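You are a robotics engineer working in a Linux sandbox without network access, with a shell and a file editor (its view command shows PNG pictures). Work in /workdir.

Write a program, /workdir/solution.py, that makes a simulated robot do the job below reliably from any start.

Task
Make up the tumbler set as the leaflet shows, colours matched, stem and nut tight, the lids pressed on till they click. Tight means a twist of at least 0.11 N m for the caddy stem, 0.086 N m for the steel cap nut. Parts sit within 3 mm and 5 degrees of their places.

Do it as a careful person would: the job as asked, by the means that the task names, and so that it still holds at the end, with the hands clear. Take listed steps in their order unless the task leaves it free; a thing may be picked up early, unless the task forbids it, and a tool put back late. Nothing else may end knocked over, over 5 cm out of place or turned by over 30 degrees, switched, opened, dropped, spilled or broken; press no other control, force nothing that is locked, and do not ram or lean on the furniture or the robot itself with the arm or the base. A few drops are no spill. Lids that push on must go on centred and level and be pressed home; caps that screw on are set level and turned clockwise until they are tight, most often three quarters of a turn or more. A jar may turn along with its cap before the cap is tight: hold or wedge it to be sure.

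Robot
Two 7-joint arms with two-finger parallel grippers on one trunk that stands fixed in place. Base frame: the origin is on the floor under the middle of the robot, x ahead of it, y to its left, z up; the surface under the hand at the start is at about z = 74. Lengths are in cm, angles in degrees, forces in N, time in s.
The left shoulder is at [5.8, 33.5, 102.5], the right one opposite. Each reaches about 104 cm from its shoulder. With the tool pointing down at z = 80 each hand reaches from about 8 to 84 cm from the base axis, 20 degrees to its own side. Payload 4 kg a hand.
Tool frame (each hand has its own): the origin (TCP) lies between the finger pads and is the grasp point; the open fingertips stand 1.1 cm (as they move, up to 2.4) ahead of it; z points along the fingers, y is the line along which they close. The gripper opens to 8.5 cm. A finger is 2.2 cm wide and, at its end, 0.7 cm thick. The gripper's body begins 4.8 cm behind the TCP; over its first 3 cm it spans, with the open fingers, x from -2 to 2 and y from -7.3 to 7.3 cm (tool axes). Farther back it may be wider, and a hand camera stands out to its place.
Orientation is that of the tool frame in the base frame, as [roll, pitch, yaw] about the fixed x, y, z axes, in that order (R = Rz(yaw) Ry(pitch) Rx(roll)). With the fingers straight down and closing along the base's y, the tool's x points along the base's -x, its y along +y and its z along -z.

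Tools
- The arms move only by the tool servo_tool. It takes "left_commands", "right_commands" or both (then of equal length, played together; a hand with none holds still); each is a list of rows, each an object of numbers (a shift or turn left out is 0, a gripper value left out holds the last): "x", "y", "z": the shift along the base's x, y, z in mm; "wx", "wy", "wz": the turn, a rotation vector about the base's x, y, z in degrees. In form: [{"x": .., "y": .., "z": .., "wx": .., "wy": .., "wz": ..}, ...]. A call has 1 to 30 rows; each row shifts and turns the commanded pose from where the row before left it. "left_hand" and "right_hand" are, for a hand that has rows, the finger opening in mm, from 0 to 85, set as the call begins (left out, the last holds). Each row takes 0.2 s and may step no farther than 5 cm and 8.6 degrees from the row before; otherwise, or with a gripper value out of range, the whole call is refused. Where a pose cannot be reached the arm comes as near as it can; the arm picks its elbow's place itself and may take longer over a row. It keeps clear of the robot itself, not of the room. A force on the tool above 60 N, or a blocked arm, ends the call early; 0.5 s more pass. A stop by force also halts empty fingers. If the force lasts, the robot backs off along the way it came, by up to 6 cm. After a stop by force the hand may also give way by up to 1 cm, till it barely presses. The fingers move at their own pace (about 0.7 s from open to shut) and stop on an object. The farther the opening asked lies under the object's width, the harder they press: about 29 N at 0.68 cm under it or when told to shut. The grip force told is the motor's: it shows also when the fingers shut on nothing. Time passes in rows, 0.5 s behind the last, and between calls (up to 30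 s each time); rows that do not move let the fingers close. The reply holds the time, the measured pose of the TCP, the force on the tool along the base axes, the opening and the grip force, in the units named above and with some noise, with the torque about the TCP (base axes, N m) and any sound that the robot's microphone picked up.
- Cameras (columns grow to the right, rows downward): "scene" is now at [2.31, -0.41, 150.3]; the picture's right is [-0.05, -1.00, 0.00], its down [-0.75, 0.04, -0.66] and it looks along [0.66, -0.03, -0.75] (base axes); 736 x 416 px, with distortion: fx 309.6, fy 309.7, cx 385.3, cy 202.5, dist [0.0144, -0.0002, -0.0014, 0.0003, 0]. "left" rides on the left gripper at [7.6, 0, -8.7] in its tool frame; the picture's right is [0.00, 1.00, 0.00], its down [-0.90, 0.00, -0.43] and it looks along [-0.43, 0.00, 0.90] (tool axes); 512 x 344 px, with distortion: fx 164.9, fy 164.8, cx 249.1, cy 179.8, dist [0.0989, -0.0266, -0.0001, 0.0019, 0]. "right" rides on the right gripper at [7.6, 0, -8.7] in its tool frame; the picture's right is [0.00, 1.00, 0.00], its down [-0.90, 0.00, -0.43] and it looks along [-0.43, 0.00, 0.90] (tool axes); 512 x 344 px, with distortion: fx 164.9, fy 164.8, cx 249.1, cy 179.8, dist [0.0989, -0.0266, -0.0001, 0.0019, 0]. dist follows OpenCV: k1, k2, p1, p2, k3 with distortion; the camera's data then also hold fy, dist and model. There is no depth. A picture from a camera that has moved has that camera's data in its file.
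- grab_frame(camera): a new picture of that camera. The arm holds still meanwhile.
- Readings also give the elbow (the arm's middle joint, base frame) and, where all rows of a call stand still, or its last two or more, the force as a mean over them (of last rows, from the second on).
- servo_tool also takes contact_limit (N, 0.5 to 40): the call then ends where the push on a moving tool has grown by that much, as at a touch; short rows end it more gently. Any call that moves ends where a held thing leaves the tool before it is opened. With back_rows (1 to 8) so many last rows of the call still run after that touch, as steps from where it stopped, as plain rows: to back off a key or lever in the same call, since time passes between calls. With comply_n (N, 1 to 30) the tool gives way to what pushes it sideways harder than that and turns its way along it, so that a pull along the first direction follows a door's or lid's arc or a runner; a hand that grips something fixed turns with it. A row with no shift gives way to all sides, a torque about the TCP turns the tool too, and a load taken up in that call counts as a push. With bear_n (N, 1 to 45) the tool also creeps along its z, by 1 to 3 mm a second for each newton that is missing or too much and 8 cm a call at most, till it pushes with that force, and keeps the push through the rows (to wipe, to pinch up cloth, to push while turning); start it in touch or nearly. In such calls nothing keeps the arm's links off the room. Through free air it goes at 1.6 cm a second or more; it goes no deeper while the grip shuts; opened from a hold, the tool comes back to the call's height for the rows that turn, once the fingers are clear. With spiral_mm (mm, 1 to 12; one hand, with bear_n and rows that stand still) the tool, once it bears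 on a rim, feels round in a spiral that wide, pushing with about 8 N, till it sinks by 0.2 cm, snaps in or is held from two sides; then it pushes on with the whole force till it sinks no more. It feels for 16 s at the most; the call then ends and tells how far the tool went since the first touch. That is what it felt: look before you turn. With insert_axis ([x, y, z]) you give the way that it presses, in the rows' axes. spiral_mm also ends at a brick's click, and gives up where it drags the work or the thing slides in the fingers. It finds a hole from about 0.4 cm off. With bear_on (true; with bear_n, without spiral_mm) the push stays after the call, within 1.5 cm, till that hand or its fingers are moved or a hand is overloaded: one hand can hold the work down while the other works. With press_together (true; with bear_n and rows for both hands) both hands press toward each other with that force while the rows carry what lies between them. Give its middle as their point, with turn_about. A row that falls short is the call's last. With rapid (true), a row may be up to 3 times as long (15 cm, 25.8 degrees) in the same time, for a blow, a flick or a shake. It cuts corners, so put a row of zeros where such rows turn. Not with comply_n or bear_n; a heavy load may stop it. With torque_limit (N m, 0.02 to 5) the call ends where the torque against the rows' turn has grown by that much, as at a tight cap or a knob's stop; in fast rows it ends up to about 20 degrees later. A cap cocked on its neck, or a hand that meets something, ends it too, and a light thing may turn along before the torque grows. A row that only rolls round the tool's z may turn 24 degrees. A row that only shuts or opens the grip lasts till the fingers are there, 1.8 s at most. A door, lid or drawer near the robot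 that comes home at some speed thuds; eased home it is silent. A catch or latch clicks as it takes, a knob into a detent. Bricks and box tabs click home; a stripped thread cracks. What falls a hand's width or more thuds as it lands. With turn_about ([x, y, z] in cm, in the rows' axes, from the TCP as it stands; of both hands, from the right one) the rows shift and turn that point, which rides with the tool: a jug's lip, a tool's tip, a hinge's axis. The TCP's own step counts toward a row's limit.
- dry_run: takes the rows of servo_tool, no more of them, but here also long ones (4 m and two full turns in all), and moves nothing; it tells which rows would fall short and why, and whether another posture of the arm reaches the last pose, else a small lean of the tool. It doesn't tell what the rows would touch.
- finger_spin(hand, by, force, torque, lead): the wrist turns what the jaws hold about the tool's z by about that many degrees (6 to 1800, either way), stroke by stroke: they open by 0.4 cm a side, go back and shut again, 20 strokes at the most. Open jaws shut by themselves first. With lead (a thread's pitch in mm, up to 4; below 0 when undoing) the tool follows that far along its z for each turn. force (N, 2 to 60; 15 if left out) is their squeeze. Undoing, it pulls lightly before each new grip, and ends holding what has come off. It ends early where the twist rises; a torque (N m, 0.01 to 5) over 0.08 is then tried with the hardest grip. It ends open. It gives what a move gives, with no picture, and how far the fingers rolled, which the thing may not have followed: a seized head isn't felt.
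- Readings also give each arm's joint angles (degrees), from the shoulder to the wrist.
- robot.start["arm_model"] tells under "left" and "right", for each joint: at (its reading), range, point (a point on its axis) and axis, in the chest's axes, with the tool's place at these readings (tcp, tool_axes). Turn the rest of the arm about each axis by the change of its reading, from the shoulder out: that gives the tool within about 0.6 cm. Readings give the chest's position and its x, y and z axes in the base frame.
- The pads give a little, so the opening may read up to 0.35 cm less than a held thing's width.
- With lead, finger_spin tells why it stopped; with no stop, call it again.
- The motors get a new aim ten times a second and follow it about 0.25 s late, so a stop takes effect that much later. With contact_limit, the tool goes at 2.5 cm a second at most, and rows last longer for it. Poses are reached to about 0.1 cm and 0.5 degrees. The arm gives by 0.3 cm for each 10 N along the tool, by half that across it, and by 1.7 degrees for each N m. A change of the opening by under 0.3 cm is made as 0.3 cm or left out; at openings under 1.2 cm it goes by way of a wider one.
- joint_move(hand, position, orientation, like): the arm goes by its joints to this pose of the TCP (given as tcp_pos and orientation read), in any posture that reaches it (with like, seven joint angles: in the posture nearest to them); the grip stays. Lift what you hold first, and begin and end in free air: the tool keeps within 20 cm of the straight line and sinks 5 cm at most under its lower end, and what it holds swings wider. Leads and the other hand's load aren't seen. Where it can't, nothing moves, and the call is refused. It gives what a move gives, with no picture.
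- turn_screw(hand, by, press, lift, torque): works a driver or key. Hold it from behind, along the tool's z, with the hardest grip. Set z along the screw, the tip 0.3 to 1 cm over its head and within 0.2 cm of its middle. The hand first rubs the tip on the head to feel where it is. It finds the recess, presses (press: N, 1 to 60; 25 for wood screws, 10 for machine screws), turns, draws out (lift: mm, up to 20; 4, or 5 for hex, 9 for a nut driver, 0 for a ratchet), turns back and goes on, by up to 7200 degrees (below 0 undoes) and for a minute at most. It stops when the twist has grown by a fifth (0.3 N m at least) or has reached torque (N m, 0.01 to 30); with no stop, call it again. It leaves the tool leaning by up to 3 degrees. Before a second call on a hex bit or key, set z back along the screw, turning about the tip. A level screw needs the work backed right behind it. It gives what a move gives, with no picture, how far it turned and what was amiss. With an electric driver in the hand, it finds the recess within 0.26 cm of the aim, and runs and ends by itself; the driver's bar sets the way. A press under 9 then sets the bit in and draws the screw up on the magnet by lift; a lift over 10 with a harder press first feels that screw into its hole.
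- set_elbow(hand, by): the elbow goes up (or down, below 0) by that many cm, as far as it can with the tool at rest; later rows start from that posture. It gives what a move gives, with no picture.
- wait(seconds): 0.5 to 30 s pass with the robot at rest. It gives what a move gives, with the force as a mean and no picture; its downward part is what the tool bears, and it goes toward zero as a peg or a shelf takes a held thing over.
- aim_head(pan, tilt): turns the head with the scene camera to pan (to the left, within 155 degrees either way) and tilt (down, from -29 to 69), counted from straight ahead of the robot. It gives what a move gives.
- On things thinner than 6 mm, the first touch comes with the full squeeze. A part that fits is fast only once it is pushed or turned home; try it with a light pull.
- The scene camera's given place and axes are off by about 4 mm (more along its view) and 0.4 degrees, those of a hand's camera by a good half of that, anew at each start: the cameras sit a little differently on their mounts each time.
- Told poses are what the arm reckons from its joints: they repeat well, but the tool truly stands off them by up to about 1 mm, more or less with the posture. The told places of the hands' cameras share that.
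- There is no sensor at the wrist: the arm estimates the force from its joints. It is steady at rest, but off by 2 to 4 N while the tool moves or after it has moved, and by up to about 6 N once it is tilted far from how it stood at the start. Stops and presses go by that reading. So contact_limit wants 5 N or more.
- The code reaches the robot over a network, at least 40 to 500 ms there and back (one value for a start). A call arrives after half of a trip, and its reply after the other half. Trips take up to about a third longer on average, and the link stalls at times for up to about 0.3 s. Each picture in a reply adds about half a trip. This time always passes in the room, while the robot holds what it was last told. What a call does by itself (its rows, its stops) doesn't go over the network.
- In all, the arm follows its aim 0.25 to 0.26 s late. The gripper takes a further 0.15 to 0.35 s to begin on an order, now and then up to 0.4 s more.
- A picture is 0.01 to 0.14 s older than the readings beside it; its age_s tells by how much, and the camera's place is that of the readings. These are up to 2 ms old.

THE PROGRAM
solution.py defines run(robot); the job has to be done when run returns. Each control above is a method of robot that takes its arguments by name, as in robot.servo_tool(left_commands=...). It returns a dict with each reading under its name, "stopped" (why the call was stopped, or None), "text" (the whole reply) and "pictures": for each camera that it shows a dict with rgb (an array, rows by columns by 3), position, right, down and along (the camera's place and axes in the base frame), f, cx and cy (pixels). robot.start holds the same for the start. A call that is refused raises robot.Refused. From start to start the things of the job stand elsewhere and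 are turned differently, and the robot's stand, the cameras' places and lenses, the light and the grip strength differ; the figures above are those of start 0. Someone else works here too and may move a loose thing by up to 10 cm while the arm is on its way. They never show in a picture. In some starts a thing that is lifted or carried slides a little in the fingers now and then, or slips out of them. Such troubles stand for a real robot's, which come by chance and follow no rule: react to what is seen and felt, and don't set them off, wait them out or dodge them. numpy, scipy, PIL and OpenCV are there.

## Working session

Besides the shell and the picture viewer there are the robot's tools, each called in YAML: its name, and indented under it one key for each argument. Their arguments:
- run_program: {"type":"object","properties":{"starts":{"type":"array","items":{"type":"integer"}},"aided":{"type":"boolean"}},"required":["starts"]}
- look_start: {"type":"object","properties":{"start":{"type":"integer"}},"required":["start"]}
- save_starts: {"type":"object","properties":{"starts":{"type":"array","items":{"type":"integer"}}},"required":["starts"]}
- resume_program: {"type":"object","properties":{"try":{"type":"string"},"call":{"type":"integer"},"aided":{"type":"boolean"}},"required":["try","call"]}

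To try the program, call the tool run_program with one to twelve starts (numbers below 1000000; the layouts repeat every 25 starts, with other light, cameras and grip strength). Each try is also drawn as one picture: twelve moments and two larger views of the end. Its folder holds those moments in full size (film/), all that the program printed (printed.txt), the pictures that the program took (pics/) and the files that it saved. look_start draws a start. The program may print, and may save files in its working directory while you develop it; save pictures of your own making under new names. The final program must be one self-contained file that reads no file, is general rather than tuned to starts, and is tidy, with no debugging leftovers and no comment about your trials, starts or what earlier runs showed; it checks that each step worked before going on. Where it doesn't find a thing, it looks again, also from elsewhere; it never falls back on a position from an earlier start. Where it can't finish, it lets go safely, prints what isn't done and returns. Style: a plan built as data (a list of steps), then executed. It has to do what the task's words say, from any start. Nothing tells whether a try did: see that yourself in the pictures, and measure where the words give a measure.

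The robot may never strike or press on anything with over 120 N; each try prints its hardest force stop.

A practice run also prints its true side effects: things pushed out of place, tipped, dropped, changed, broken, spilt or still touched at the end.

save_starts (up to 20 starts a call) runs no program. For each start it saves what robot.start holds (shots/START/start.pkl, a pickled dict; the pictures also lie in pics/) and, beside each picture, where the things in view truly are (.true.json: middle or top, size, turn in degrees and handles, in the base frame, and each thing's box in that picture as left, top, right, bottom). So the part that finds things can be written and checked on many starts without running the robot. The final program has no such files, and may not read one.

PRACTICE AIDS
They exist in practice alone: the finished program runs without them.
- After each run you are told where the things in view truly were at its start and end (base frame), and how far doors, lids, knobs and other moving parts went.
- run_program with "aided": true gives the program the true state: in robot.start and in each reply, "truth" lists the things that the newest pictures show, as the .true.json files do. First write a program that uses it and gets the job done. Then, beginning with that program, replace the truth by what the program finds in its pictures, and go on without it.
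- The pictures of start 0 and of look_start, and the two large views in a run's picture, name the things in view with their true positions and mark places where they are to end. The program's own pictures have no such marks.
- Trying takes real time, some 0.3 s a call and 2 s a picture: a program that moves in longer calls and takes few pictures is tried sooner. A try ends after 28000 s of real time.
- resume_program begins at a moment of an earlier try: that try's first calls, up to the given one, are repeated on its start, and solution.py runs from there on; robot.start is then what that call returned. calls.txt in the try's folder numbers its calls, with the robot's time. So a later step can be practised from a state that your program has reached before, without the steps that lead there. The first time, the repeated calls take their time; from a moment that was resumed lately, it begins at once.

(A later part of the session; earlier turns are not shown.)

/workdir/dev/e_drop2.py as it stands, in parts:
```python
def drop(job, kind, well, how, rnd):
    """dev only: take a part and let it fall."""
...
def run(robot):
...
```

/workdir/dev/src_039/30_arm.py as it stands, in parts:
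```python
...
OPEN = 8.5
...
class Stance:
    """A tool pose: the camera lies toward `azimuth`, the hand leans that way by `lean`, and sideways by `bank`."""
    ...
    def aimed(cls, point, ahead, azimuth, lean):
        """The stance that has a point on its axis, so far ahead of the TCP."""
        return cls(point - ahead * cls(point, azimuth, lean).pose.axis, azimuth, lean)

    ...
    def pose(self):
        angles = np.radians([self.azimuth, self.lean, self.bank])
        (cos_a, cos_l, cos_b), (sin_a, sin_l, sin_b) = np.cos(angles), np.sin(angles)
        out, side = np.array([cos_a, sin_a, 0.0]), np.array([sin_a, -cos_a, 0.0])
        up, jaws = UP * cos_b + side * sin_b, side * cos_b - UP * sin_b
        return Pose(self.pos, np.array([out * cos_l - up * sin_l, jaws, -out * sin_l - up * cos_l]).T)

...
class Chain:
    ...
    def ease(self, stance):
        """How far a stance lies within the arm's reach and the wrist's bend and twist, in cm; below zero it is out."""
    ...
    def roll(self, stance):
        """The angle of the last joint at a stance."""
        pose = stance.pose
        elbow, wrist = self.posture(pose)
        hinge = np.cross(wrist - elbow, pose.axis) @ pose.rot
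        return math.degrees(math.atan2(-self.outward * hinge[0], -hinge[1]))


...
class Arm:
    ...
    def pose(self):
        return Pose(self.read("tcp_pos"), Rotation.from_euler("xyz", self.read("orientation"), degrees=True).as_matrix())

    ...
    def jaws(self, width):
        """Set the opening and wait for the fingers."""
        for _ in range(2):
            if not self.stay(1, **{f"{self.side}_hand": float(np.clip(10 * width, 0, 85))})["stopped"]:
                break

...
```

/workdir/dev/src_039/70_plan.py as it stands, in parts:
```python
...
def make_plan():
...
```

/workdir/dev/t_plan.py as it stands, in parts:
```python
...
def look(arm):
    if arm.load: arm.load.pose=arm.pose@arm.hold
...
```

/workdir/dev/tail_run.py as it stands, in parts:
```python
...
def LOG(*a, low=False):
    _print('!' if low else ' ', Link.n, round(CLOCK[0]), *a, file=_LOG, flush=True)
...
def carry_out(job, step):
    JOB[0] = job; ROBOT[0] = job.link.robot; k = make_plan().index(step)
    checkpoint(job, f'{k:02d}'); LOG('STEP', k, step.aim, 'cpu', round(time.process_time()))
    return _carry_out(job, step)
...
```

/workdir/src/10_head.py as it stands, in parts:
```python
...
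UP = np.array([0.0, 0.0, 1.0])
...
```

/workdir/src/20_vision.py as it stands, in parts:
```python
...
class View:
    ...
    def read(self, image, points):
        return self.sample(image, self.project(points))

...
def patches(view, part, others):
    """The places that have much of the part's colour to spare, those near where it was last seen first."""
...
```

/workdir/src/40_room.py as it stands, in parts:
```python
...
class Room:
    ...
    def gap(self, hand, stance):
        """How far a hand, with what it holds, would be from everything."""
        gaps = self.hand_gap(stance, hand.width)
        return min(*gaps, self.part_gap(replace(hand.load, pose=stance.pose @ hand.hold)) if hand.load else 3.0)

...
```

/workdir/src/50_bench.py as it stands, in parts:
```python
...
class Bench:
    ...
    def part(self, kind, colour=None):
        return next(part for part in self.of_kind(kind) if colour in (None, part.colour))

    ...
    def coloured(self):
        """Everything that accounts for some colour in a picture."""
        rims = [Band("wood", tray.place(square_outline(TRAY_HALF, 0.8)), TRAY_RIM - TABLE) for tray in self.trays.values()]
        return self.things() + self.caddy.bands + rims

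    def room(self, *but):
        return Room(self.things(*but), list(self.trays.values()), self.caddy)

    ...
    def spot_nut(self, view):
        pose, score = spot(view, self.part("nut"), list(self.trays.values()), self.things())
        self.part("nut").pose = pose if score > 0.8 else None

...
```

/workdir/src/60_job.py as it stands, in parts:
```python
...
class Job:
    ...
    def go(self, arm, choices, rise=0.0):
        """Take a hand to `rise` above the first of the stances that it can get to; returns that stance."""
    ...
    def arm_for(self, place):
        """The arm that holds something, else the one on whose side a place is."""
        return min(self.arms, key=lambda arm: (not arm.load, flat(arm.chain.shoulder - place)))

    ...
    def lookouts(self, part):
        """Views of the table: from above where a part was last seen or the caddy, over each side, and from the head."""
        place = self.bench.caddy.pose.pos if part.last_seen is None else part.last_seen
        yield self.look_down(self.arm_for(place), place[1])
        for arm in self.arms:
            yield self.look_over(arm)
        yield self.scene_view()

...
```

```bash
cd /workdir; cat src/70_plan.py; cat dev/tail_run.py; cat dev/e_drop2.py; cat dev/br2.sh dev/lg.sh dev/show.py dev/ed.py
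```

```text
# ----------------------------------------------------------------------------------------------
# The plan
# ----------------------------------------------------------------------------------------------

@dataclass(frozen=True)
class Step:
    aim: str
    action: object
    arguments: tuple = ()


WELL_NAMES = ("far left", "far right", "near right", "near left")
TRIES = 6


def make_plan():
    plan = [Step("find the kit and draw the caddy near", Job.get_bearings),
            Step("set the stem on its stud", Job.fit, ("stem",)),
            Step("screw the stem tight", Job.screw_down, ("stem",)),
            Step("slide the grip on", Job.fit, ("grip",)),
            Step("set the cap nut on", Job.fit, ("nut",)),
            Step("screw the cap nut tight", Job.screw_down, ("nut",))]
    for kind in ("boot", "tumbler", "lid", "straw"):
        for well, name in enumerate(WELL_NAMES):
            plan.append(Step(f"put the {name} {kind} in", Job.fit, (kind, well)))
            if kind == "lid":
                plan.append(Step(f"press the {name} lid till it clicks", Job.press_lid, (well,)))
    return plan + [Step("take the hands away", Job.withdraw)]


def carry_out(job, step):
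    """Try a step until it works; returns whether it did."""
    for attempt in range(TRIES):
        try:
            if attempt:
                job.recover()
            step.action(job, *step.arguments)
            return True
        except Trouble as trouble:
            print(f"{step.aim}: {trouble}")
    return False


def run(robot):
    job, plan = Job(robot), make_plan()
    for index, step in enumerate(plan):
        if not carry_out(job, step):
            job.bench.caddy.missed = False
            carry_out(job, plan[-1])
            print("Not done:", "; ".join(left.aim for left in plan[index:]))
            return
    print("The tumbler set is made up.")

# ---------------- dev helpers -----------------
import pickle, time, io, os
np.set_printoptions(precision=2, suppress=True, linewidth=200)
_LOG = open('log.txt', 'a'); _print = print; ROBOT = [object()]; Link.n = 0; CLOCK = [0]
def LOG(*a, low=False):
    _print('!' if low else ' ', Link.n, round(CLOCK[0]), *a, file=_LOG, flush=True)
def print(*a):
    LOG('PRINT', *a, low=True); _print(Link.n, *[str(x)[:150] for x in a])
_call = Link.call
def _logged(self, control, **k):
    r = _call(self, control, **k); Link.n += 1; CLOCK[0] = r.get('clock', CLOCK[0])
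    if control != 'grab_frame':
        h = k.get('hand') or ('left' if 'left_commands' in k else 'right')
        extra = [l for l in r['text'].split('\n') if not l.startswith(('clock', 'left_', 'right_', 'chest', 'head', 'truth')) and 'joints allow' not in l]
        opts = {a: b for a, b in k.items() if not a.endswith('commands') and a not in ('hand', 'like', 'position', 'orientation')}
        txt = '|'.join(extra).replace('; the commanded pose now lies on the row\'s line, as far along as the tool got', '').replace('the force on the tool changed by as much as was asked', 'touch')[:170]
        LOG('    .', control[:5], h[0], opts or '', r[h + '_tcp_pos'], 'F', r[h + '_force'], 'w', r[h + '_width'], r[h + '_grasp_force'], txt, low=bool(txt) and not txt.endswith(('touch', 'snap')))
    return r
Link.call = _logged
KINDS = ('Job', 'Bench', 'Arm', 'Link', 'Chain', 'Pose', 'Part', 'Caddy', 'Stance', 'View', 'Band')
class _P(pickle.Pickler):
    def persistent_id(self, o):
        if o is ROBOT[0]: return 'robot'
        if isinstance(o, type) and globals().get(o.__name__) is o and o.__name__ in KINDS: return o.__name__
class _U(pickle.Unpickler):
    def persistent_load(self, n): return ROBOT[0] if n == 'robot' else globals()[n]
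def dump(o, name):
    with open(name, 'wb') as f: _P(f).dump(o)
def undump(name):
    with open(name, 'rb') as f: return _U(f).load()
def checkpoint(job, tag):
    job.link.readings.pop('pictures', None); job.n = Link.n; dump(job, f'ck_{tag}.pkl'); LOG('CHECKPOINT', tag)
def restore(robot, path):
    ROBOT[0] = robot; job = undump('/workdir/runs/' + path); Link.n = job.n; JOB[0] = job; return job
JOB = [None]; _look = Arm.look
def _saved_look(arm):
    v = _look(arm)
    dump(dict(pic=arm.link.readings['pictures'][arm.side], mount=arm.mount, balance=arm.balance, hand=v.hand, bench=JOB[0].bench, load=arm.load, hold=arm.hold, truth=arm.link.readings.get('truth')), f'v{Link.n:03d}.pkl')
    return v
Arm.look = _saved_look
_carry_out = carry_out
def carry_out(job, step):
    JOB[0] = job; ROBOT[0] = job.link.robot; k = make_plan().index(step)
    checkpoint(job, f'{k:02d}'); LOG('STEP', k, step.aim, 'cpu', round(time.process_time()))
    return _carry_out(job, step)
def go_on(robot, path, last=99):
    job = restore(robot, path)
    for step in make_plan()[int(path[-6:-4]):last + 1]:
        if not carry_out(job, step): print('gave up'); break
    return job

_study = Job.study
def _logged_study(job, part, place):
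    r = _study(job, part, place)
    for t in job.link.readings.get('truth') or []:
        if part.kind in t['name'] and (part.colour in t['name'] or part.colour not in COLOURS): LOG('   truth', t['centre'], t.get('tilt'), low=True)
    return r
Job.study = _logged_study

def drop(job, kind, well, how, rnd):
    """dev only: take a part and let it fall."""
    b = job.bench; part = job.part_for(kind, well); fitting = FITTINGS[kind]; seat = job.seat(kind, well); rise = fitting.depth + HOVER
    arm = job.fetch(part, seat, rise); room = b.room(part)
    for k in range(200):
        tilt, height = rnd.uniform(-8, 8) * (how != 'seat'), rnd.uniform(3, 9)
        if how == 'seat':
            place = seat + np.r_[rnd.normal(0, 0.45, 2), 0]; height = fitting.depth + rnd.uniform(0.4, 1.5)
        elif how == 'caddy':
            place = b.caddy.pose.place(np.r_[rnd.uniform(-9.5, 9.5, 2), 0]); height = rnd.uniform(3.2, 6) + (9 if kind in ('grip', 'nut', 'lid') else 0)
            if flat(place - b.caddy.pose.pos) < 5: continue
        else:
            place = np.array([rnd.uniform(54, 70), b.caddy.pose.pos[1] + rnd.uniform(-32, 32), 0]); place[2] = room.floor(place[None])[0]
            rim = min(flat(t.place(square_outline(TRAY_HALF, 0.8)) - place).min() for t in b.trays.values())
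            if place[2] > 76 or flat(room.points[room.points[:, 2] > 75.4] - place).min() < 5.5: continue
            if how == 'rim' and not 0.6 < rim < 1.8: continue
            if how == 'side':
                tilt, height = -rnd.uniform(*((15, 35) if part.shape.slender else (45, 75))), rnd.uniform(1.5, 4)
                if place[2] < 74.3 or rim < 4: continue
        stances = [Stance.holding(arm.hold, part.shape.resting(place, az, tilt), az).raised(height) for az in rnd.permutation(np.arange(0, 360, 15))]
        stances = [s for s in stances if arm.chain.ease(s) > 1 and room.gap(arm.hand, s) > 0.35 and min(room.hand_gap(s, fitting.diameter + SLACK)) > 0.5]
        if stances and job.way(arm, stances, 0):
            job.go(arm, stances); break
    else:
        return LOG('no drop', low=True)
    part.pose = arm.pose @ arm.hold; arm.load = None
    LOG('DROP', part.name, how, part.middle, round(part.pose.tilt), round(height, 1), low=True)
    part.lose(); arm.jaws(fitting.diameter + SLACK); arm.stay(8); job.recover()

def run(robot):
    job, plan = Job(robot), make_plan(); rnd = np.random.default_rng(1 + int(100 * robot.start['left_tcp_pos'][0]))
    hows = dict(stem=['side', 'side', 'caddy'], grip=['flat', 'rim', 'caddy', 'seat'], nut=['flat', 'side', 'caddy', 'rim'],
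                tumbler=['side', 'caddy', 'seat', 'rim'], straw=['side', 'flat'])
    wells = list(rnd.permutation(4)[:1]); failed = set()
    if not carry_out(job, plan[0]): return
    for step in plan[1:-1]:
        well = step.arguments[-1] if isinstance(step.arguments[-1], int) else None
        if (well is None and 'stem' in failed) or well in failed or well not in wells + [None] or step.action is Job.screw_down and (step.arguments == ('nut',) or 'stem' in failed): continue
        if step.action is Job.fit and step.arguments[0] in hows:
            try: drop(job, step.arguments[0], well, rnd.choice(hows[step.arguments[0]]), rnd)
            except Trouble as e: LOG('drop trouble', e, low=True); job.back_off()
        if not carry_out(job, step):
            print('FAILED', step.aim); failed.add('stem' if well is None else well)
            for p in job.bench.lost(): p.last_seen = None
            if any(a.load for a in job.arms): return
    carry_out(job, plan[-1])
#!/bin/bash
# usage: br2.sh RUN_startK [width] [lines]
grep '^!' /workdir/runs/$1/log.txt | grep -vE 'caddy [0-9]+ .* 0\.6[0-9]* [0-9]+$|press .* True|stroke .* grip|fitted (nut|.* lid) .* 0\.[5-9][0-9]* [0-9]+$' | cut -d' ' -f2,4- | sed -E "s/\{'name'.*'centre': (\[[^]]*\]).*'tilt': ([0-9]+).*/\1 \2/; s/\{'name'.*'centre': (\[[^]]*\]).*/\1/; s/  +/ /g; s/\[ /[/g; s/; the commanded pose is now the measured one//; s/approached as far as the arm can//; s/PRINT put the//" | uniq | cut -c1-${2:-130} | head -${3:-70}
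#!/bin/bash
# usage: lg.sh RUN_startK first last [width]
awk -v a=$2 -v b=$3 '{n=($1=="!")?$2:$1} n>=a && n<=b' /workdir/runs/$1/log.txt | sed 's/     \. / /; s/  */ /g' | cut -c1-${4:-150}
# usage: show.py out cols box(l,t,r,b) scale [raw] files...
import sys; sys.path.insert(0,'/workdir/dev')
from lib import *
out,cols,box,sc=sys.argv[1],int(sys.argv[2]),tuple(map(int,sys.argv[3].split(','))),int(sys.argv[4]); fs=sys.argv[5:]; raw=fs[0]=='raw'; ims=[]
for f in fs[raw:]:
    v,d=saved(f); th=d['bench'].things()
    im=draw(v,[] if raw else [(t,t.pose,[o for o in th if o is not t]) for t in th],sc,box); ImageDraw.Draw(im).text((3,3),f[-22:],fill=(255,255,0)); ims.append(im)
sheet(ims,out,cols)
def sub(f, a, b):
    s=open(f).read(); assert s.count(a)==1, (f, a, s.count(a)); open(f,'w').write(s.replace(a,b))
def between(f, a, b, new):
    s=open(f).read(); i=s.index(a); j=s.index(b,i) if b else len(s); open(f,'w').write(s[:i]+new+s[j:])
H,V,A,R,B,J,P=['/workdir/src/'+n+'.py' for n in ('10_head','20_vision','30_arm','40_room','50_bench','60_job','70_plan')]
```

```bash
cd /workdir; cp -r src dev/src_040; cat dev/lib.py; cat /tmp/n1.py; cat dev/t_study.py; for s in 12 20 22; do echo == $s; grep -n "DROP nut" runs/040_start$s/log.txt; bash dev/br2.sh 040_start$s 130 200 | grep -i nut | head -14; done
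```

```text
import glob, json, pickle, sys, time
import numpy as np
from PIL import Image, ImageDraw
exec(''.join(open(f).read() for f in sorted(glob.glob('/workdir/src/[0-8]*.py'))),globals())
def LOG(*a,low=False):
    if VERBOSE[0]: print(*a)
VERBOSE=[0]
np.set_printoptions(precision=2,suppress=True,linewidth=170)
def pic(f):
    if f.endswith('.pkl'): return pickle.load(open(f,'rb'))
    p=json.load(open(f[:-4]+'.json')); p['rgb']=np.array(Image.open(f).convert('RGB')); return p
NOM=Pose(np.array([7.58,0,-8.7]),np.array([[0,1,0],[-0.9028,0,-0.43],[-0.43,0,0.9028]]).T)
def handview(f,mount=None,width=8.5):
    p=pic(f); v=View(p,mount); v.hand=(v.told@NOM.inverse(),width); return v
def truth(s):
    th={}
    for c in ['scene','left','right']:
        for t in json.load(open(f'/workdir/shots/{s%25}/pics/000_{c}.true.json'))['things']:
            th[(t['name'],tuple(t['centre']))]=t
    out={}
    for (n,c),t in th.items():
        w=n.split(); k={'tumbler caddy':'caddy','steel straw':'straw','round caddy grip':'grip'}.get(n) or w[0]+' '+w[-1]
        out.setdefault(k,[]).append(np.array([c[0],c[1],t['foot_top_z'][0],t['yaw']]))
    return out
def draw(view,items,scale=3,box=None):
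    im=Image.fromarray(view.image.astype(np.uint8)); im=im.resize((im.width*scale,im.height*scale),Image.BICUBIC); d=ImageDraw.Draw(im); allp=[]
    for thing,pose,others in items:
        _,px,_=view.edges(thing,pose,others); allp.append(px)
        for u,v in (px+.5)*scale: d.rectangle([u-.5,v-.5,u+.5,v+.5],fill=(255,0,0))
    if box=='auto':
        a=np.concatenate(allp)
        if not len(a): return im
        box=np.r_[a.min(0)-12,a.max(0)+12]
    return im.crop(tuple(int(b*scale) for b in box)) if box is not None else im
def sheet(ims,out,cols,cell=None):
    if cell: 
        ims=[m.resize((max(1,int(m.width*min(cell/m.width,cell/m.height))),max(1,int(m.height*min(cell/m.width,cell/m.height)))),Image.LANCZOS) for m in ims]
    w=max(m.width for m in ims);h=max(m.height for m in ims); W=Image.new('RGB',(w*cols,h*((len(ims)+cols-1)//cols)))
    for i,m in enumerate(ims): W.paste(m,((i%cols)*w,(i//cols)*h))
    W.save(out)
KINDS = ('Room','Hand','Job', 'Bench', 'Arm', 'Link', 'Chain', 'Pose', 'Part', 'Caddy', 'Stance', 'View')
class _U(pickle.Unpickler):
    def persistent_load(self, n): return None if n == 'robot' else globals()[n]
def undump(name): return _U(open(name,'rb')).load()
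def saved(f):
    d=undump(f); v=View(d['pic'],d['mount'],d['hand'],d['balance']); return v,d

class _P(pickle.Pickler):
    def persistent_id(self, o):
        if isinstance(o, type) and globals().get(o.__name__) is o and o.__name__ in KINDS: return o.__name__
def dump(o, name):
    with open(name, 'wb') as f: _P(f).dump(o)
import sys; sys.path.insert(0,'/workdir/dev')
from lib import *
import lib; lib.KINDS+=('Band',)
import os
items=[('040_start12',(373,390,394,446,451,460,530),None),('040_start20',(372,385,392,441,520,525,540),None),('040_start22',(492,497,515,534),None),('039_start21',(294,297,301,351,354,358),np.array([61,-4.7,74.8]))]
ims=[]
for r,ns,pl in items:
    fs=sorted(glob.glob(f'runs/{r}/v*.pkl'),key=lambda f:int(os.path.basename(f)[1:-4]))
    for n in ns:
        f=min(fs,key=lambda f:abs(int(os.path.basename(f)[1:-4])-n)); v,d=saved(f); p=d['bench'].part('nut')
        m=pl if pl is not None else p.middle if p.pose else p.last_seen
        c=v.project(m); rr=34
        im=draw(v,[],4,(c[0]-rr,c[1]-rr,c[0]+rr,c[1]+rr)); ImageDraw.Draw(im).text((3,3),f[5:],fill=(255,255,0)); ims.append(im)
sheet(ims,'/tmp/a.png',7,cell=215)
# usage: t_study.py pattern dirs...   re-runs the logged studies offline
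import sys,re,os; sys.path.insert(0,'/workdir/dev')
from lib import *
import lib; lib.KINDS+=('Band',)
def studies(dirs,pat='.'):
    for d in dirs:
        for l in open(d+'/log.txt'):
            m=re.match(r'! (\d+) \d+ study (.*?) \[(.*?)\]',l)
            if m and re.search(pat,f'{d[-2:]}:{m[1]} {m[2]}'):
                n=int(m[1]); fs=sorted(f for f in glob.glob(d+'/v*.pkl') if int(os.path.basename(f)[1:-4])<=n)[-3:]
                vs=[saved(f) for f in fs]; vs=[x for x in vs if x[0].hand[0].pos[2]<99]; b=vs[-1][1]['bench']
                p=[q for q in b.parts if q.name==m[2] and q.pose is None][0]; tr=None
                for t in vs[-1][1]['truth'] or []:
                    if t['name'].endswith(p.kind) and (p.colour in t['name'] or p.colour not in COLOURS): tr=t
                yield f'{d[-10:]}:{n} {p.name}',[v for v,_ in vs],b,p,np.array(m[3].split(),float),tr
if __name__=='__main__':
    ims=[]; VERBOSE[0]='-v' in sys.argv
    for name,views,b,p,place,tr in studies([a for a in sys.argv[2:] if a!='-v'],sys.argv[1]):
        fit=measure_anyhow(views,p,poses_by_colour(views,p,b.coloured(),place)+[Pose(place)],b.things()); p.pose=fit.pose
        print(name,'err',tr and p.middle-tr['centre'],'axis',fit.pose.axis,round(fit.pose.tilt),tr and tr.get('tilt'),round(fit.support,2),fit.points,flush=True)
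        for v in views:
            c=v.project(p.middle); r=18+v.focal[0]*p.shape.height*.6/np.linalg.norm(v.eye-p.middle)
            ims.append(draw(v,[(p,fit.pose,b.things(p))],3,(c[0]-r,c[1]-r,c[0]+r,c[1]+r)))
    sheet(ims[:30],'/tmp/a.png',6,cell=210)
== 12
454:! 358 631 DROP nut flat [ 55.6  -12.02  79.05] 4 4.1
354 load nut 0.39 31 [-0.02 0. -0. ] 0.2
358 DROP nut flat [55.6 -12.02 79.05] 4 4.1
373 sight nut [0.45 0.5 -0. ] 0.0 0.54
390 load nut 0.35 31 [-0. 0. -0.] 0.06
394 load nut 0.32 31 [-0.01 0.01 0.01] 0.1
397 lower nut 0.31
402 lower nut 0.32
408 lower nut 0.41
410 load nut 0.44 32 [-0.01 0.01 0. ] 0.18
412 lower nut 0.27
414 load nut 0.35 31 [-0.01 0.01 -0.01] 0.65
416 lower nut 0.28
418 load nut 0.34 32 [-0. 0. 0.01] 0.38
421 lower nut 0.28
== 20
460:! 361 742 DROP nut side [ 64.79 -36.85  77.55] 45 1.7
361 DROP nut side [64.79 -36.85 77.55] 45 1.7
397 lower nut 0.38
401 lower nut 0.4
405 lower nut 0.46
410 lower nut 0.48
415 lower nut 0.47
419 lower nut 0.48
425 lower nut 0.49
429 lower nut 0.5
433 put down nut [72. -4.62 74. ] 0 [71.97 -4.61 76.7 160. 1.3 0. ]
437 PRINT set the cap nut on: the nut does not go in
441 sight nut [0. 0. 0.] 0.0 0
468 load nut 0.41 27 [-0.04 0. -0.02] 0.39
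470 lower nut 0.4
== 22
636:! 480 954 DROP nut rim [61.59  3.9  81.23] 6 6.3
456 sight nut [8. -1.04 0. ] 0.0 0.9
480 DROP nut rim [61.59 3.9 81.23] 6 6.3
497 sight nut [0.51 -0.48 -0. ] 0.0 0.66
501 PRINT set the cap nut on: the jaws missed the nut
519 PRINT set the cap nut on: the jaws missed the nut
538 PRINT set the cap nut on: the jaws missed the nut
557 PRINT set the cap nut on: the jaws missed the nut
557 PRINT FAILED set the cap nut on
```

```bash
cd /workdir; cat dev/build.sh; python - <<'E'
s=open('dev/e_drop2.py').read()
s=s[:s.index('def run(robot)')].replace("rnd.uniform(3, 9)","rnd.uniform(3, 16)")
s+='''def run(robot):
    job, plan = Job(robot), make_plan(); rnd = np.random.default_rng(5 + int(100 * robot.start['left_tcp_pos'][0]))
    if not carry_out(job, plan[0]): return
    nut = job.bench.part('nut')
    def views(place, tag):
        arm = job.arm_for(place)
        for lean, ahead, sides in ((25, 5, (0, 60, 120, -60, -120)), (0, 5, (0, 120, -120))):
            for side in sides:
                try:
                    st = [Stance.aimed(place, ahead + more, 180 + side * arm.chain.outward + sw, l) for more in (0, 2, 5) for l in (lean, lean - 12) for sw in (0, 15, -15)]
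                    st = [s for s in st if arm.chain.ease(s) > 1.5 and abs(arm.chain.roll(s)) < 150 and job.bench.room().gap(arm.hand, s) > 1.0]
                    s = job.go(arm, st); arm.jaws(OPEN) if arm.width < 8 else 0; arm.look(); LOG('NUTVIEW', tag, place, s.values, low=True)
                except Trouble as e: LOG('no view', e, low=True)
    drop(job, 'nut', None, rnd.choice(['flat', 'flat', 'side', 'caddy', 'caddy', 'rim']), rnd)
    for view in job.lookouts(nut):
        job.bench.spot_nut(view); LOG('SPOT', nut.pose and nut.pose.pos, list(islice(patches(view, replace(nut, pose=None), [t for t in job.bench.coloured() if t is not nut]), 3)), low=True)
        if nut.pose: break
    place = nut.pose.pos if nut.pose else nut.last_seen * [1, 1, 0] + UP * 75
    nut.pose = None
    views(place + UP * 0.8, 'dropped')
'''
open('dev/e_nut.py','w').write(s)
E
bash dev/build.sh dev/tail_run.py dev/e_nut.py
```

```text
#!/bin/bash
# usage: build.sh [tail files...]   (no tails: final build, LOG lines stripped)
cd /workdir
if [ $# -eq 0 ]; then cat src/[0-9]*.py | grep -v '^ *LOG(' > solution.py; else cat src/[0-9]*.py "$@" > solution.py; fi
python -m py_compile solution.py
```

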